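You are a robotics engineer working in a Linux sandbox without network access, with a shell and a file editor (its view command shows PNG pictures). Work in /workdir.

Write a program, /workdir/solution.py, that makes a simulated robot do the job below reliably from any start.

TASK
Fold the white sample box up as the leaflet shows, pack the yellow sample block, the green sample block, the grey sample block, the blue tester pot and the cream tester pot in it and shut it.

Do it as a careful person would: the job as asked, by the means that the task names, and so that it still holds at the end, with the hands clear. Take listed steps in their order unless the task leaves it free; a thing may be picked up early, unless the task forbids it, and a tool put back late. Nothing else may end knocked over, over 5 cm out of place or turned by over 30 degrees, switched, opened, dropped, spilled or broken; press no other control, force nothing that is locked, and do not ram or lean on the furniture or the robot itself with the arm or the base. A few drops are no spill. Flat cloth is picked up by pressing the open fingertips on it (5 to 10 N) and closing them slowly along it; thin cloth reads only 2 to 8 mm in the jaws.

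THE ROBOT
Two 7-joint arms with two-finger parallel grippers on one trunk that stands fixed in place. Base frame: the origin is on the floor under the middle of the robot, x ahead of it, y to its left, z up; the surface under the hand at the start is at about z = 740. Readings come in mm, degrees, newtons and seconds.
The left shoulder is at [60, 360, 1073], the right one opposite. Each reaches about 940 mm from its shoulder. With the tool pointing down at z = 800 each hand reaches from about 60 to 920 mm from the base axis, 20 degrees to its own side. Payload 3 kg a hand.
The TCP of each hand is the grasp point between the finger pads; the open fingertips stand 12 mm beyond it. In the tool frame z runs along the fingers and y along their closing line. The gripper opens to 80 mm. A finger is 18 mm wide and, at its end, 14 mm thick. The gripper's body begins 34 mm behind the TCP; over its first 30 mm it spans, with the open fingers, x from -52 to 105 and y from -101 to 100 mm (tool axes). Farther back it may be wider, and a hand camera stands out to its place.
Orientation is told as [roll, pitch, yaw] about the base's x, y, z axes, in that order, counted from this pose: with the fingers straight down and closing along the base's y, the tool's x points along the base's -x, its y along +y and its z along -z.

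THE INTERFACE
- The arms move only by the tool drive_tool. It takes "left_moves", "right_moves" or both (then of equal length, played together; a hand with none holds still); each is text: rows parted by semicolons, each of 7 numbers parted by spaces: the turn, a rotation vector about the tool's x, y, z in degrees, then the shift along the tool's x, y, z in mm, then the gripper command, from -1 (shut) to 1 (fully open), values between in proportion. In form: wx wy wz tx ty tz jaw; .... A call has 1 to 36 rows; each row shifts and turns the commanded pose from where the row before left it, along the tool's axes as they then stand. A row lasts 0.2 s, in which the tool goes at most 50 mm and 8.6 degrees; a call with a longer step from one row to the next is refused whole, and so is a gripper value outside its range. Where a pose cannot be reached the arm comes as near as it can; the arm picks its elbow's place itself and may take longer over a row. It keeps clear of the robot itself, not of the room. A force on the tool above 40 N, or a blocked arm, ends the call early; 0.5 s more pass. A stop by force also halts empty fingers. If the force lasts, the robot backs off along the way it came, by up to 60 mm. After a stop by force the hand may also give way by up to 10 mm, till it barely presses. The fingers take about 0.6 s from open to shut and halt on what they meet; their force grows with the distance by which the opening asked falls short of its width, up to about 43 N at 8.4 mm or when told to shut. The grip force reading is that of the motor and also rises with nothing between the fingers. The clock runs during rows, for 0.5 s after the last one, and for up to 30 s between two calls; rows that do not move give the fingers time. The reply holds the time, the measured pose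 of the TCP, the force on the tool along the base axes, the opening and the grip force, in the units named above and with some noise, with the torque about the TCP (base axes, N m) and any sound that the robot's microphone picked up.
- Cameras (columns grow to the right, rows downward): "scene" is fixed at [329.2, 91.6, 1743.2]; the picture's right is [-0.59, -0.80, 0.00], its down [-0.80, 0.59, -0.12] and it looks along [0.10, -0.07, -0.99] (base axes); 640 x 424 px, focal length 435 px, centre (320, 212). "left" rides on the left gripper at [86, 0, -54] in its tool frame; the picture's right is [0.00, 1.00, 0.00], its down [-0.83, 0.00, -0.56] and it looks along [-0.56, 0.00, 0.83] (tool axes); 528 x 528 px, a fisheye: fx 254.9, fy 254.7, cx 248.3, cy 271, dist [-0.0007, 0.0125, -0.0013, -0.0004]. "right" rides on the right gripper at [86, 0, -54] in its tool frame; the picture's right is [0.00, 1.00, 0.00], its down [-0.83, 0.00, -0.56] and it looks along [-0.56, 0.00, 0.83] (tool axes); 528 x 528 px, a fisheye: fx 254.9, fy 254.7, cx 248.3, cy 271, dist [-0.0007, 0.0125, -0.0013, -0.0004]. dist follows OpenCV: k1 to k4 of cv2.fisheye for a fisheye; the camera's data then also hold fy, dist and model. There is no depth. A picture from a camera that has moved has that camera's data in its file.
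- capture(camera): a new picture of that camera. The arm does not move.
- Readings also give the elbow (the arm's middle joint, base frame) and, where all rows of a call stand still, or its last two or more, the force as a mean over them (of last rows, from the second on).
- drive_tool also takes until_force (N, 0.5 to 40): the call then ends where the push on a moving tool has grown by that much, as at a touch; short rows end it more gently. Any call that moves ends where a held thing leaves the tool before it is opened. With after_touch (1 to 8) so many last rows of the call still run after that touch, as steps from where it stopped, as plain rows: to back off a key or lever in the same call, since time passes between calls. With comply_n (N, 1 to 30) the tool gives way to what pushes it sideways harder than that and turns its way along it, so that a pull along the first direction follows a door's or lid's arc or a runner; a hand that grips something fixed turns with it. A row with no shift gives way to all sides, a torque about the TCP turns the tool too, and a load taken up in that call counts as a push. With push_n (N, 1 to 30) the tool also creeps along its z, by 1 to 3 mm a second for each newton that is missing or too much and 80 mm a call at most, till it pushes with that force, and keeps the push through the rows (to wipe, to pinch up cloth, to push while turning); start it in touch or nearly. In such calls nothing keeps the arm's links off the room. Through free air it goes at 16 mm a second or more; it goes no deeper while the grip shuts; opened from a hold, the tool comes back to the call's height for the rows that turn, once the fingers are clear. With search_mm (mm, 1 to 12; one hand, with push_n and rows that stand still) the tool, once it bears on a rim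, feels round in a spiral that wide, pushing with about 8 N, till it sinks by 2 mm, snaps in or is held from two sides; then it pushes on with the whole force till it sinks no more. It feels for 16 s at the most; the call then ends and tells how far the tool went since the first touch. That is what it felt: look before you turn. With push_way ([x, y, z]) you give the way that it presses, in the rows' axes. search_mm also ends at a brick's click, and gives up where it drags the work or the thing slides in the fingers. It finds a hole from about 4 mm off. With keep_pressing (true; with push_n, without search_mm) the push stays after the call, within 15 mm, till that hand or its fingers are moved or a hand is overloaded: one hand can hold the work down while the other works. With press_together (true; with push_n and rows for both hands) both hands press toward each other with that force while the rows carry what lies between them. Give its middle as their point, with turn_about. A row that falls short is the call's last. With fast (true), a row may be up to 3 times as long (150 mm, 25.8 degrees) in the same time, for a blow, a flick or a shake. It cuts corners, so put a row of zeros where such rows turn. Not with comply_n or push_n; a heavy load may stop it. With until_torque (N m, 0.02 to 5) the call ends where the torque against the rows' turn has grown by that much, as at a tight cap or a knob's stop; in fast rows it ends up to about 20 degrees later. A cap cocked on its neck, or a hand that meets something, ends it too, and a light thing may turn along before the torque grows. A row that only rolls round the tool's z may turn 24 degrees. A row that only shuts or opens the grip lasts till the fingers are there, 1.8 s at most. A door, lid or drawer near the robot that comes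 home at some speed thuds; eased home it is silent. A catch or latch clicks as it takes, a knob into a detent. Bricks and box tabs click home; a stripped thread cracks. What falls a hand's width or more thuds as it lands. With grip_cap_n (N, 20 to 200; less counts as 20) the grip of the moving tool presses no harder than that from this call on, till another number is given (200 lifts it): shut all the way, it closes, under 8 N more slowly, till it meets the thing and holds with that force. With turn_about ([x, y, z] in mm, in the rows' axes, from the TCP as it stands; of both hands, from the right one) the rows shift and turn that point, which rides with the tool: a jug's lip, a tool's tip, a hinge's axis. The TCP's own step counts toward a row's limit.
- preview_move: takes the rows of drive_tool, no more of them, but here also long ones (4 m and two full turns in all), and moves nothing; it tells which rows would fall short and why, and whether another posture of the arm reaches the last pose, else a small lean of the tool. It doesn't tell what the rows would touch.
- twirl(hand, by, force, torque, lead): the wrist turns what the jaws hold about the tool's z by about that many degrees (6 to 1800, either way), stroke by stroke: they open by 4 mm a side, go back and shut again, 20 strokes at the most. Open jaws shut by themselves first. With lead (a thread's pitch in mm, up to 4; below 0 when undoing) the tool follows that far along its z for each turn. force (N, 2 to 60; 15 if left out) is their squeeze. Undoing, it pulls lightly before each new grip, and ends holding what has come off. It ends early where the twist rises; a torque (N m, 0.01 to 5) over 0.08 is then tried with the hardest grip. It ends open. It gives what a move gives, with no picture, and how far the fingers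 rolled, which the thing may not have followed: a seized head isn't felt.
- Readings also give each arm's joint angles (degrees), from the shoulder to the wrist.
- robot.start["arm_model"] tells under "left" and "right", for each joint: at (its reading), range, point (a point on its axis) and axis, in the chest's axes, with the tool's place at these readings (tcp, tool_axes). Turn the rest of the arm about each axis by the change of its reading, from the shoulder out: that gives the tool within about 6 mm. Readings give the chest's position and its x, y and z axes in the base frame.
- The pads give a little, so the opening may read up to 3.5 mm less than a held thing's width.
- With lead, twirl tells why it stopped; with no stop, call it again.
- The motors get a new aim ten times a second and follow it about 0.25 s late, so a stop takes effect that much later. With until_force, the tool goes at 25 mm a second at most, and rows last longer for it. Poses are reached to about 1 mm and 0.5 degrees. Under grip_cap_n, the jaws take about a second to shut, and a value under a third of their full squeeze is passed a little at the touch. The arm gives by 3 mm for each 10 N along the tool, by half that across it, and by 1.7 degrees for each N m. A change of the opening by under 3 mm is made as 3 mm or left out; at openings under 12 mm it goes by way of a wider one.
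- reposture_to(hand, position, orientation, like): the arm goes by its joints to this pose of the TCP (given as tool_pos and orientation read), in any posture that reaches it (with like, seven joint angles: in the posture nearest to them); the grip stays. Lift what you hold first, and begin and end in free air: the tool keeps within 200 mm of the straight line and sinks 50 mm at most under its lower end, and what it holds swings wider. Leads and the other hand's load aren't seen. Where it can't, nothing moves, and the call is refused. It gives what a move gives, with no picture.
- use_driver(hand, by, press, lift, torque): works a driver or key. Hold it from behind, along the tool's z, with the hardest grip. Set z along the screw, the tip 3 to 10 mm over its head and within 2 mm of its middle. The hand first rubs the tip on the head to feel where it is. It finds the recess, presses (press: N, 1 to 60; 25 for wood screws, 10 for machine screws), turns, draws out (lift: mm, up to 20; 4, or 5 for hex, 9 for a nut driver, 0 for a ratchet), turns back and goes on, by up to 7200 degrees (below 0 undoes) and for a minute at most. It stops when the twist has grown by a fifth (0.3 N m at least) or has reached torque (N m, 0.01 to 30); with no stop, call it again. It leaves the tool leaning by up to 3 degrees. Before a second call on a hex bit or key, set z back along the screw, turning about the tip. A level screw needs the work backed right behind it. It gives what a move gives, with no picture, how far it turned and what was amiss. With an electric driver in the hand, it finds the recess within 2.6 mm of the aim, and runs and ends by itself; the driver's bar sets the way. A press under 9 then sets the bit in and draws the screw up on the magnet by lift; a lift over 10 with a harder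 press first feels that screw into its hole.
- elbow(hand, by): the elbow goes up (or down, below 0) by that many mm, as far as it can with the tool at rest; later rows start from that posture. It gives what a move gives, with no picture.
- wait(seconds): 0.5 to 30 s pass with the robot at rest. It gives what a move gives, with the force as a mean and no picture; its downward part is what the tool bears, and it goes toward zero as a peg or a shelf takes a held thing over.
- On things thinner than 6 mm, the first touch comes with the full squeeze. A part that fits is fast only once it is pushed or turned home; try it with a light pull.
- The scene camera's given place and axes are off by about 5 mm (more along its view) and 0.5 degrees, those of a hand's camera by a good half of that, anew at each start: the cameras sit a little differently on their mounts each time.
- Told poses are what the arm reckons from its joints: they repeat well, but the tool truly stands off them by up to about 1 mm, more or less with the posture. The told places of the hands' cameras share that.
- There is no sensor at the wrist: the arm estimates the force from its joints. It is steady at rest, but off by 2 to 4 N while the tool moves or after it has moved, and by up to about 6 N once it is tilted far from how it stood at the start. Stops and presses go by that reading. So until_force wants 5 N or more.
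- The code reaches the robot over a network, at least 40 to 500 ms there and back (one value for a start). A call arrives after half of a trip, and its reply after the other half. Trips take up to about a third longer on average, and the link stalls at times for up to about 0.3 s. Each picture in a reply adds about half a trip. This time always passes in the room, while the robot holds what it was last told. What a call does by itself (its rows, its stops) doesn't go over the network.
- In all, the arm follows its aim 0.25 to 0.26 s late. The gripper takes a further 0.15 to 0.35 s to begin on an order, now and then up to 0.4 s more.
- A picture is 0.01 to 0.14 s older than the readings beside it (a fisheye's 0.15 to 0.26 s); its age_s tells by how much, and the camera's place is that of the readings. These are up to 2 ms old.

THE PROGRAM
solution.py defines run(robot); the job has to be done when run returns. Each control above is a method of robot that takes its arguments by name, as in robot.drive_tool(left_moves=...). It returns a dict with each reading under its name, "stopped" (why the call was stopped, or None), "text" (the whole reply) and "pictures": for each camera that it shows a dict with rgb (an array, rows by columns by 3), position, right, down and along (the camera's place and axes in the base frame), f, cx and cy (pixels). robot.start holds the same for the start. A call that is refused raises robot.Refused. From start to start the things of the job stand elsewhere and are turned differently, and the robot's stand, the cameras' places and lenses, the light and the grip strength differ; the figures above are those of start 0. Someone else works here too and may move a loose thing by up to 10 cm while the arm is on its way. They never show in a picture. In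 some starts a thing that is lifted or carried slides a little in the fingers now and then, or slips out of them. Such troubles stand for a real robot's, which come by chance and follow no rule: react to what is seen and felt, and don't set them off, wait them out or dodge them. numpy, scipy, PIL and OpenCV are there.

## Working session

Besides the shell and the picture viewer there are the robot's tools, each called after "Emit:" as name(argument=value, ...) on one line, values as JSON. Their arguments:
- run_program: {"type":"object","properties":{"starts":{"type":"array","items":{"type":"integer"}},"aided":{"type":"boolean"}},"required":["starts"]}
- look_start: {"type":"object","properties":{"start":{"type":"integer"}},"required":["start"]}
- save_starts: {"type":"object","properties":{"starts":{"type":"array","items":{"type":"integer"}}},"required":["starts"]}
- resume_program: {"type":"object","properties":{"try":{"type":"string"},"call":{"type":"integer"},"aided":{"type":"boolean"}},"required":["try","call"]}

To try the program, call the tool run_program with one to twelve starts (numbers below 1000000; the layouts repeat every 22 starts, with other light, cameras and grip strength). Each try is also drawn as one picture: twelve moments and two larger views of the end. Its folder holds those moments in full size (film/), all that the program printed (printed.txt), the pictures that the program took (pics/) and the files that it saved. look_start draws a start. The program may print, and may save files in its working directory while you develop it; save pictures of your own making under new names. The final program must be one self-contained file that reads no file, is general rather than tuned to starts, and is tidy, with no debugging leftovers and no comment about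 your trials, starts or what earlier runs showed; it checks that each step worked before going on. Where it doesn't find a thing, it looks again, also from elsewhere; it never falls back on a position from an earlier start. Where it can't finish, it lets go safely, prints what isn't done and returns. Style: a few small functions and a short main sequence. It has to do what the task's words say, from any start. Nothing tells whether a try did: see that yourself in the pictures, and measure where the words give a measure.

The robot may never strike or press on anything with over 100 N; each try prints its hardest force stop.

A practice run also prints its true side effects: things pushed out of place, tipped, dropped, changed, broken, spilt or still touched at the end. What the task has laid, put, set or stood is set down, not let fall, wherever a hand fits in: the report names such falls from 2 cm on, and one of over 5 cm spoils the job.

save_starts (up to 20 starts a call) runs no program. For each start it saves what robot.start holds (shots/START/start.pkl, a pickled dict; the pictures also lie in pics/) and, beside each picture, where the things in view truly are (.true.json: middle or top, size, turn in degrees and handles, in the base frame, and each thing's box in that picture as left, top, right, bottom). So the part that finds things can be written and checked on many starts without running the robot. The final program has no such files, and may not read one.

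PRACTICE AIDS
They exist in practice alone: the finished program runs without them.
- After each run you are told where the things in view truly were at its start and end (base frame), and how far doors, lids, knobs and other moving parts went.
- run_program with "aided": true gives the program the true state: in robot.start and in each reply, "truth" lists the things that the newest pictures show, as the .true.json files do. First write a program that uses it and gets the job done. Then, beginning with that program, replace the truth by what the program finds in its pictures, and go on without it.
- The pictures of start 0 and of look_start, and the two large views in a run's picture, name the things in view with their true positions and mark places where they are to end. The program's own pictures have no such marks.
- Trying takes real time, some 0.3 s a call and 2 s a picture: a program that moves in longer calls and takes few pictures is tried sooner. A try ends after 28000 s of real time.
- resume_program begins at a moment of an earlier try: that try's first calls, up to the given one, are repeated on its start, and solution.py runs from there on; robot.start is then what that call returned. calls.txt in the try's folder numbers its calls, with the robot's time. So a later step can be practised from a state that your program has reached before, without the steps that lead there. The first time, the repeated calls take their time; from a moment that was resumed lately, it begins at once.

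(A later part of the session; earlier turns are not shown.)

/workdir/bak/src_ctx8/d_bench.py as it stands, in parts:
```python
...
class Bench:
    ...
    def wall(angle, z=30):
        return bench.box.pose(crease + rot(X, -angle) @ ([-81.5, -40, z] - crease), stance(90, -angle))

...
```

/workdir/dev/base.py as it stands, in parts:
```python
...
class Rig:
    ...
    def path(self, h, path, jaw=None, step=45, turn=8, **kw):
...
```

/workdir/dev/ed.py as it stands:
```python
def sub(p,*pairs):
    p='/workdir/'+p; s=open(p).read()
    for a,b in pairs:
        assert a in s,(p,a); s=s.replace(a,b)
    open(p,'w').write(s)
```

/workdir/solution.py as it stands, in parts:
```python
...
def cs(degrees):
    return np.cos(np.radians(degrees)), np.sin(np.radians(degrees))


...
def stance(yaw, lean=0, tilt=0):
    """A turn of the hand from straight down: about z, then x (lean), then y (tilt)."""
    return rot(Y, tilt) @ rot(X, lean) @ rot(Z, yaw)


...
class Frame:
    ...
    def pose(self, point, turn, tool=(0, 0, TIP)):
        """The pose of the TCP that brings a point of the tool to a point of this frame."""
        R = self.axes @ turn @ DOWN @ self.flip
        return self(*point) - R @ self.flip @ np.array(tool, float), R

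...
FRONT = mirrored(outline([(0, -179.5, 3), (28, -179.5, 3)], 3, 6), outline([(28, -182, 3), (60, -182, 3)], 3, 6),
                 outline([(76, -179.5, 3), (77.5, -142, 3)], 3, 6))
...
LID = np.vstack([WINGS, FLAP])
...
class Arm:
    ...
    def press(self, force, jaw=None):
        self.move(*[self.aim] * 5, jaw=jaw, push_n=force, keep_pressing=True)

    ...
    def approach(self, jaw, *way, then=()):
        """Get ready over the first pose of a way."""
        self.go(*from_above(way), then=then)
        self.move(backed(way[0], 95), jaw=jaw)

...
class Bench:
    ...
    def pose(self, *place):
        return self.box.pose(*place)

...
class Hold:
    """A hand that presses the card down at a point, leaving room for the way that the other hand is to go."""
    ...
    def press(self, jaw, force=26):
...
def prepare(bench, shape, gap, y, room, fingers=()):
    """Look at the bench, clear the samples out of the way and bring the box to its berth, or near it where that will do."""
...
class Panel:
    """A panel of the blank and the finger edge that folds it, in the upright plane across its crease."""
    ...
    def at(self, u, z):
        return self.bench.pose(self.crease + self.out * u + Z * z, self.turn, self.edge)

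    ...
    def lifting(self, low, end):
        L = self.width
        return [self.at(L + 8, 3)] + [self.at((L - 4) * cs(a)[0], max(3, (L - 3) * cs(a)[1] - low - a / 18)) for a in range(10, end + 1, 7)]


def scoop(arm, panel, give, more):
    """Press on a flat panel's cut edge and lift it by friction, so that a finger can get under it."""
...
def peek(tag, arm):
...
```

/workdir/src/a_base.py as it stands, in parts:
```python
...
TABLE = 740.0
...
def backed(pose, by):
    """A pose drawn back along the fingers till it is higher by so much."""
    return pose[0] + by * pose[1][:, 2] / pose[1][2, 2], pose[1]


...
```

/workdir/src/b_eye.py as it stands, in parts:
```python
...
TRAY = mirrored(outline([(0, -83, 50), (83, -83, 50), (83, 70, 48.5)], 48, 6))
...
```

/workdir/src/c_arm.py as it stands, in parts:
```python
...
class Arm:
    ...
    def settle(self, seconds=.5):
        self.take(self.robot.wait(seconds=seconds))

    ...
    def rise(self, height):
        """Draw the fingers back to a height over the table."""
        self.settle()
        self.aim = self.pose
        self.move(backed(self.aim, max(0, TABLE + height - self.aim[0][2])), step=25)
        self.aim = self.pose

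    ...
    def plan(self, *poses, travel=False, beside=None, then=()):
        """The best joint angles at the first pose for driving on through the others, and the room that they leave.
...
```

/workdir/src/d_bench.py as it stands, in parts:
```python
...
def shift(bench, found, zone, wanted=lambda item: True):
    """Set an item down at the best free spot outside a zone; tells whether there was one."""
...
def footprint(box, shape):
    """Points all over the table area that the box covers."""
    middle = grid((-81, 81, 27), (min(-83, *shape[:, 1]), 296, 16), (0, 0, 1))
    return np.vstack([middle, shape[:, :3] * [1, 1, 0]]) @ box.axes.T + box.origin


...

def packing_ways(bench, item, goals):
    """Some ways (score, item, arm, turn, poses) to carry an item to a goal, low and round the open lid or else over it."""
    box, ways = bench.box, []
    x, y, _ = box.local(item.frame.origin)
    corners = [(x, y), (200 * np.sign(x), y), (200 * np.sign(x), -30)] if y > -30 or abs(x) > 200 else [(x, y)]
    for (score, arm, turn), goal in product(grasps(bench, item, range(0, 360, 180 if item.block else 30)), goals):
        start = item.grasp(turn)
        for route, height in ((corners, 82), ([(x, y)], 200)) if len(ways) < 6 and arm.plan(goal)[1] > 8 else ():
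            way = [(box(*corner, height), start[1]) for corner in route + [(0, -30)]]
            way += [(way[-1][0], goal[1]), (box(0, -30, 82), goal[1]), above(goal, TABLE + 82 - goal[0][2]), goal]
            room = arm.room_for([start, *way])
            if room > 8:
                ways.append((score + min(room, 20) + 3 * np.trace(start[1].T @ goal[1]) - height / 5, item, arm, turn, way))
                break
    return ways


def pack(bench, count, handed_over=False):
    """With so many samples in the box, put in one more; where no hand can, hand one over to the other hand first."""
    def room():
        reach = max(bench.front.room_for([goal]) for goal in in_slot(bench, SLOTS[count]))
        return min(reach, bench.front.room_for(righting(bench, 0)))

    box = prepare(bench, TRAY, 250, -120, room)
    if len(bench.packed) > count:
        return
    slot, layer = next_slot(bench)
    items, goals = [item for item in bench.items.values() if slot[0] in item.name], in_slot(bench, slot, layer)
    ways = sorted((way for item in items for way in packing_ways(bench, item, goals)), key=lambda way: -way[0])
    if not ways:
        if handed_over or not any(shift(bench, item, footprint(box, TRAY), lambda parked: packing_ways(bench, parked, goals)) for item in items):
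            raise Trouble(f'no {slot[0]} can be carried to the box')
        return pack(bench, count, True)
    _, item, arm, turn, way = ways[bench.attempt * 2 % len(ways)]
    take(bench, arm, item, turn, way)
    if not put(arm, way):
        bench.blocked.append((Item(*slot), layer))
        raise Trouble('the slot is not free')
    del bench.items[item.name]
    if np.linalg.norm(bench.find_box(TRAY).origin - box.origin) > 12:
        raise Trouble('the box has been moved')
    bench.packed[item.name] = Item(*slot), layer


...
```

```bash
cd /workdir; PEEK=1 ./mk 77:16 7 7; cat >> solution.py <<'E'

def test(bench):
    arm, turn = bench.front, stance(180)
    def finger(angle, back):
        (c, s), (c2, s2) = cs(angle), cs(2 * angle)
        return bench.pose((50, -81.5 + 6.6 * s + 33 * s2 - 1.5 * c2 - back, 48.8 + 6.6 * c + 33 * c2 + 1.5 * s2), turn)
    lying = Panel(bench, (50, -112.5), (0, -1), 70, stance(180, 0, 6), -2)
    hold = Hold(bench.back, (0, 90, 48), stance(-90, -3), lambda: [lying.at(77, 0), finger(35, 14), finger(72, 15)])
    prepare(bench, np.vstack([LID, FRONT]), 185, -5, hold.room, [(50, -205)])
    hold.press(78)
    bench.back.press(26, 67)
    arm.approach(0, *hold.way())
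    mv = arm.move
    def move(*poses, **k):
        if len(poses) > 15:
            for i in range(0, len(poses), 6):
                mv(*poses[i:i + 6], **k); peek('arc', arm)
        else:
            mv(*poses, **k)
    arm.move = move
    scoop(arm, lying, 5, 2)
    peek('scooped', arm)
    way = Panel(bench, (50, -81.5), (0, -1), 101, turn).lifting(10, 87)
    arm.move(way[0]); peek('w0', arm)
    for w in way[1:6]:
        arm.move(w, step=12); peek('w', arm)
E
```

```text
resume 077_start16 call 293
```

Emit:
resume_program(try="077_start16", call=293, aided=true)

```text
start 16: the program ran to its end; ended at 703 s after 79 calls; force stops 0; side effects: sample box inner is still touched; sample box right back ear is still touched; sample box left back ear is still touched; picture: runs/078_start16/film.png
truly, at the start (base frame, mm): white sample box middle [470.0, 126.0, 741.0], turned -161.0 degrees; yellow sample block middle [630.0, 253.0, 749.0], turned 22.0 degrees; white sample box inside top [470.0, 124.0, 743.0], turned -161.0 degrees; green sample block middle [816.0, 247.0, 749.0], turned 10.0 degrees; grey sample block middle [635.0, -34.0, 752.0], turned -180.0 degrees; blue tester pot middle [654.0, -265.0, 749.0], turned 109.0 degrees; cream tester pot middle [674.0, -187.0, 749.0], turned -84.0 degrees; white sample box lid flap middle [567.0, -159.0, 741.0], turned to 0.0 degrees (shut 90.0, open 0.0); leaflet middle [829.0, -31.0, 873.0], turned -94.0 degrees; white sample box left lid wing middle [627.0, -40.0, 741.0], turned to -0.0 degrees (shut 90.0, open 0.0); white sample box lid middle [536.0, -68.0, 741.0], turned to 0.0 degrees (shut 90.0, open 0.0); white sample box inner wall middle [418.0, 276.0, 741.0],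 turned to -0.0 degrees (shut 90.0, open 0.0); white sample box wall top middle [427.0, 251.0, 741.0], turned to -0.0 degrees (shut 90.0, open 0.0); white sample box left front ear middle [534.0, 262.0, 741.0], turned to -0.0 degrees (shut 90.0, open 0.0); white sample box front wall middle [436.0, 226.0, 741.0], turned to -0.0 degrees (shut 90.0, open 0.0); white sample box right lid wing middle [447.0, -102.0, 741.0], turned to 0.0 degrees (shut 90.0, open 0.0)
truly, at the end (base frame, mm): white sample box middle [481.0, 28.0, 741.0], turned 179.0 degrees; yellow sample block middle [630.0, 253.0, 749.0], turned 22.0 degrees; white sample box inside top [481.0, 27.0, 743.0], turned 179.0 degrees; green sample block middle [816.0, 247.0, 749.0], turned 10.0 degrees; grey sample block middle [687.0, 41.0, 749.0], turned 173.0 degrees; blue tester pot middle [654.0, -265.0, 749.0], turned 109.0 degrees; white sample box back wall middle [480.0, -77.0, 741.0], turned to 0.0 degrees (shut 90.0, open 0.0); white sample box left back ear middle [536.0, -48.0, 765.0], turned to 94.7 degrees (shut 90.0, open 0.0); white sample box inner wall middle [483.0, 178.0, 771.0], turned to 13.1 degrees (shut 90.0, open 0.0); white sample box right back ear middle [424.0, -47.0, 766.0], turned to 93.9 degrees (shut 90.0, open 0.0); white sample box wall top middle [483.0, 159.0, 752.0], turned to 24.8 degrees (shut 90.0, open 0.0); white sample box left front ear middle [535.0, 108.0, 765.0], turned to 85.2 degrees (shut 90.0, open 0.0); white sample box front wall middle [482.0, 133.0, 746.0], turned to 9.9 degrees (shut 90.0, open 0.0); white sample box left side middle [563.0, 28.0, 765.0], turned to 89.1 degrees (shut 90.0, open 0.0); white sample box right side middle [399.0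, 29.0, 765.0], turned to 88.1 degrees (shut 90.0, open 0.0); white sample box lid middle [479.0, -177.0, 742.0], turned to -0.0 degrees (shut 90.0, open 0.0)
truly, parts that move: white sample box lid flap turns from 90 (shut) to 0 (open) degrees: 0 at the start, 0 to 0 on the way, 0 at the end; white sample box left lid wing turns from 90 (shut) to 0 (open) degrees: -0 at the start, -0 to 0.1 on the way, 0.1 at the end; white sample box lid turns from 90 (shut) to 0 (open) degrees: 0 at the start, -0.1 to 1 on the way, -0 at the end; white sample box inner wall turns from 90 (shut) to 0 (open) degrees: -0 at the start, -1.1 to 14.3 on the way, 13.1 at the end; white sample box wall top turns from 90 (shut) to 0 (open) degrees: -0 at the start, -0.3 to 24.8 on the way, 24.8 at the end; white sample box left front ear turns from 90 (shut) to 0 (open) degrees: -0 at the start, -12.7 to 146.3 on the way, 85.2 at the end; white sample box front wall turns from 90 (shut) to 0 (open) degrees: -0 at the start, -1.2 to 12.2 on the way, 9.9 at the end; white sample box right lid wing turns from 90 (shut) to 0 (open) degrees: 0 at the start, 0 to 0.1 on the way, 0.1 at the end
```

```bash
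cd /workdir; ./pq 78 16 0 20; cat runs/078_start16/log.txt | sed -E 's/  +/ /g' | cut -c1-150 | tail -16
```

```text
 call 307 box [480.5 32.1 -0.6] 8:0.76 120:0.76 (0.5 0.1 0.4) lfe=85
 arc tip [ 42.7 -194.4 8. ] w 0.0 F [ 3. 12. 1.] iw=3 lbe=90 ls=88 rbe=89 rfe=85 rs=88 wt=3
 arc tip [ 42.3 -191.6 17.9] w 0.0 F [4. 9. 2.] fw=2 iw=6 wt=7
 arc tip [ 41.9 -188.8 25.3] w 0.0 F [3. 8. 2.] fw=4 iw=10 lbe=92 rbe=91 wt=10
 arc tip [ 42. -182.5 41.4] w 0.0 F [4. 7. 2.] fw=10 iw=13 wt=14
 arc tip [ 41.8 -174. 52.2] w 0.0 F [3. 5. 2.] fw=12 wt=23
 scoop 0.1 -1.2 4.8 0.3
 scooped tip [ 41. -204.3 56.6] w 0.0 F [ 1. -0. 1.] fw=0 iw=-1 lbe=94 rbe=93 wt=6
 w0 tip [ 49.2 -204.6 4.4] w 0.0 F [ 2. -1. 2.]
 w tip [ 50. -192.9 7.7] w 0.0 F [0. 3. 1.]
 w tip [ 50.2 -190.5 18. ] w 0.0 F [2. 5. 2.] iw=4 wt=12
 w tip [ 49.9 -186.9 29.8] w 0.0 F [0. 4. 1.] fw=4 iw=7 wt=16
 w tip [ 50. -181. 39.7] w 0.0 F [1. 5. 3.] fw=6 iw=11 wt=21
 w tip [ 50.2 -173.9 49.6] w 0.0 F [2. 4. 2.] fw=10 iw=13 wt=25
```

```bash
cd /workdir; sed -n '/^65[6-9] \|^66[0-2] \|^61[01] /p' runs/077_start5/replies.txt | cut -c1-330; sed -n '/^89[89] \|^90[0-8] /p' runs/077_start0/replies.txt | cut -c1-400; sed -n '/^88[0-9] /p' runs/077_start0/replies.txt | head -0; grep "shut:\|rise" runs/077_start16/replies.txt | tail -32 | head -8 | cut -c1-140
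```

```text
610 fold_front:1082 B(3.2 78.1 48.7) w75.7 f[-2 3 25] 
611 fold_front:1083 B(2.7 77.7 45.9) w67.1 f[-4 3 26] 
657 fold_front:1082 B(-0.0 80.8 55.8) w78.3 f[0 0 0] 
658 fold_front:1082 B(0.3 80.9 49.5) w78.3 f[-1 -1 2] stopped in row 6 (left hand): the force on the tool changed by as much as was asked; the commanded pose now lies on the row's line, as far along as the tool got
659 fold_front:1082 B(2.3 79.1 47.0) w75.9 f[-3 3 24] 
660 fold_front:1083 B(2.2 79.1 46.7) w69.4 f[-1 0 4] stopped in row 1 (left hand): the force on the tool passed its limit at 40 N (the readings are from after the stop); the commanded pose is now the measured one
661 settle:298 B(2.2 79.1 46.8) w69.4 f[0 0 4] 
662 rise:347 B(0.8 82.7 117.2) w66.6 f[0 0 0] 
899 shut:1178 F(-1.1 -71.4 62.7) w69.5 f[-1 1 0] 
900 shut:1178 F(-0.9 -71.9 54.6) w69.5 f[-1 0 1] stopped in row 6 (right hand): the force on the tool changed by as much as was asked; the commanded pose now lies on the row's line, as far along as the tool got
901 shut:1178 F(-0.5 -71.1 54.3) w69.7 f[-2 -1 10] 
902 go:413 F(-0.5 -71.0 54.3) w69.7 f[-2 -1 11] B(-0.4 339.1 190.0) w61.4 f[1 1 1] 
903 shut:1180 F(-0.3 -70.8 54.4) w69.5 f[-3 1 10] B(0.2 262.4 62.2) w41.4 f[0 2 2] 
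904 shut:1181 F(-0.2 -70.8 54.3) w69.5 f[-3 0 12] B(0.3 33.7 116.2) w0.0 f[0 0 3] 
905 settle:298 F(-0.3 -70.8 54.3) w69.5 f[-3 0 12] B(0.2 33.8 116.3) w0.0 f[1 0 2] 
906 rise:347 F(-0.4 -71.0 54.6) w69.5 f[-2 2 2] B(0.0 33.8 116.3) w0.0 f[0 0 2] stopped in row 1 (right hand): the force on the tool passed its limit at 40 N (the readings are from after the stop); the commanded pose is now the measured one
907 settle:298 F(-0.4 -71.0 54.8) w69.5 f[-2 2 2] B(0.1 33.8 116.4) w0.0 f[-1 0 2] 
908 rise:347 F(-0.4 -71.0 54.8) w69.5 f[-1 3 1] B(-0.6 63.3 198.9) w0.0 f[0 1 3] 
736 rise:347 F(-48.0 -2.2 198.1) w61.4 f[0 0 1] 
760 rise:347 F(222.9 -151.3 118.0) w46.3 f[3 0 3] 
762 rise:347 F(222.2 -151.0 198.1) w46.3 f[1 1 3] 
782 rise:347 F(46.9 -2.9 118.2) w61.4 f[3 0 2] 
784 rise:347 F(46.1 -2.5 198.0) w61.4 f[2 1 0] 
800 shut:1178 F(-0.2 -72.1 62.0) w70.4 f[1 0 0] 
801 shut:1178 F(0.0 -72.8 54.8) w70.4 f[3 -2 3] stopped in row 6 (left hand): the force on the tool changed by as much as was asked; the com
802 shut:1178 F(0.2 -71.7 54.6) w70.2 f[2 -3 9] 
```

```bash
cd /workdir; grep "STATE 17" runs/077_start11/states.txt | cut -c1-420; awk '$1>751 && $1<848' runs/077_start11/replies.txt | grep "take:680\|take:681\|put:69[3-4]" | cut -c1-100; awk '$1>148 && $1<162' runs/077_start11/replies.txt | cut -c1-130;  grep "STATE 2 " runs/077_start11/states.txt | cut -c1-520
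```

```text
STATE 17 {"call": 747, "leaflet": [754.62, 43.94, -88.82, 1], "end": 392.0, "box": [470.62, 120.12, 0.87, -1], "upright": true, "packed": {"yellow sample block": [0.0, 52.0, 90.0, 0], "blue tester pot": [0.0, 5.0, 90.0, 0], "cream tester pot": [0.0, -42.0, 90.0, 0], "green sample block": [-47.0, -2.0, 0.0, 0]}, "clicks": 2, "items": {"grey sample block": [707.25, -1.21, 267.32]}, "mounts": [[-1.58, -1.51, 4.06, -0.03
759 take:680 B(233.2 128.1 8.6) w54.1 f[0 -1 2] 
762 put:694 B(198.2 106.9 8.4) w39.3 f[-1 0 2] 
785 take:680 B(198.0 107.4 8.5) w54.1 f[1 0 1] 
788 put:694 B(196.5 81.0 8.0) w39.3 f[0 0 2] 
811 take:680 F(199.0 79.0 8.9) w54.1 f[0 0 1] 
814 put:694 F(197.7 56.3 8.4) w39.3 f[1 1 2] 
833 take:680 B(196.1 59.4 8.2) w69.0 f[-1 0 2] 
836 put:694 B(46.9 -2.2 11.3) w54.5 f[1 -1 1] 
149 go:413 B(195.8 23.3 197.8) w63.4 f[-1 0 -1] 
150 approach:423 B(196.6 22.8 103.2) w79.5 f[0 0 1] 
151 settle:298 B(196.6 22.9 103.4) w79.5 f[0 0 1] 
153 settle:298 B(196.6 22.9 103.4) w79.5 f[0 0 1] 
155 take:679 B(194.0 27.3 32.3) w53.5 f[-1 0 2] 
156 take:680 B(194.3 27.2 17.8) w53.5 f[-1 0 3] stopped in row 6 (right hand): the force on the tool changed by as much as was ask
157 settle:298 B(194.4 27.3 17.9) w53.5 f[-1 0 3] 
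158 rise:347 B(194.5 28.1 117.5) w53.5 f[0 1 2] 
159 settle:298 B(194.4 28.0 117.3) w53.5 f[0 1 2] 
160 rise:347 B(194.7 27.8 198.2) w53.5 f[-3 -1 1] 
161 go:413 
STATE 2 {"call": 134, "leaflet": [754.62, 43.94, -88.82, 1], "end": 392.0, "box": [492.56, 27.7, -1.82, -1], "upright": false, "packed": {}, "clicks": 0, "items": {"yellow sample block": [667.74, 217.91, 5.05], "green sample block": [667.37, 98.93, 211.27], "grey sample block": [686.49, -1.44, 267.38], "blue tester pot": [659.28, -265.61, -1.56], "cream tester pot": [708.22, -103.31, 7.83]}, "mounts": [[-1.58, -1.51, 4.06, -0.03, 0.01, -0.74], [2.63, -1.4, -1.7, 0.32, 1.49, -0.72]]}
```

```bash
cd /workdir; cat > /tmp/e.py <<'E'
import sys; sys.path.insert(0,'dev')
from ed import sub
sub('src/e_fold.py',
('''    way = Panel(bench, (50, -81.5), (0, -1), 101, turn).lifting(10, 87)
    arm.move(way[0])
    arm.move(*way[1:], step=12)
''','''    arm.move(wall.at(109, .5))
    arm.move(wall.at(97, 1), *wall.lifting(10, 87)[2:], step=6)
'''),
('''    lying = Panel(bench, (50, -112.5), (0, -1), 70, stance(180, 0, 6), -2)
''','''    lying, wall = Panel(bench, (50, -112.5), (0, -1), 70, stance(180, 0, 6), -2), Panel(bench, (50, -81.5), (0, -1), 101, turn)
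'''))
sub('src/c_arm.py',
('''        """Draw the fingers back to a height over the table."""
        self.settle()
        self.aim = self.pose
        self.move(backed(self.aim, max(0, TABLE + height - self.aim[0][2])), step=25)
''','''        """Draw the fingers back to a height over the table; after a jolt, go on slowly."""
        self.settle()
        self.aim = self.pose
        goal = backed(self.aim, max(0, TABLE + height - self.aim[0][2]))
        try:
            self.move(goal, step=25)
        except Trouble:
            self.move(goal, step=4)
'''))
sub('src/d_bench.py',
("def packing_ways(bench, item, goals):","def packing_ways(bench, item, goals, least):"),
("if len(ways) < 6 and arm.plan(goal)[1] > 8 else ()","if len(ways) < 6 and arm.plan(goal)[1] > least else ()"),
("            if room > 8:","            if room > least:"),
('''    ways = sorted((way for item in items for way in packing_ways(bench, item, goals)), key=lambda way: -way[0])
    if not ways:
        if handed_over or not any(shift(bench, item, footprint(box, TRAY), lambda parked: packing_ways(bench, parked, goals)) for item in items):
''','''    least, zone = 8 - 2 * bench.attempt, footprint(box, TRAY)
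    ways = sorted((way for item in items for way in packing_ways(bench, item, goals, least)), key=lambda way: -way[0])
    if not ways:
        if handed_over or not any(shift(bench, item, zone, lambda parked: packing_ways(bench, parked, goals, least + 5)) for item in items):
'''))
E
python3 /tmp/e.py
./mk
```

```text
(no output)
```

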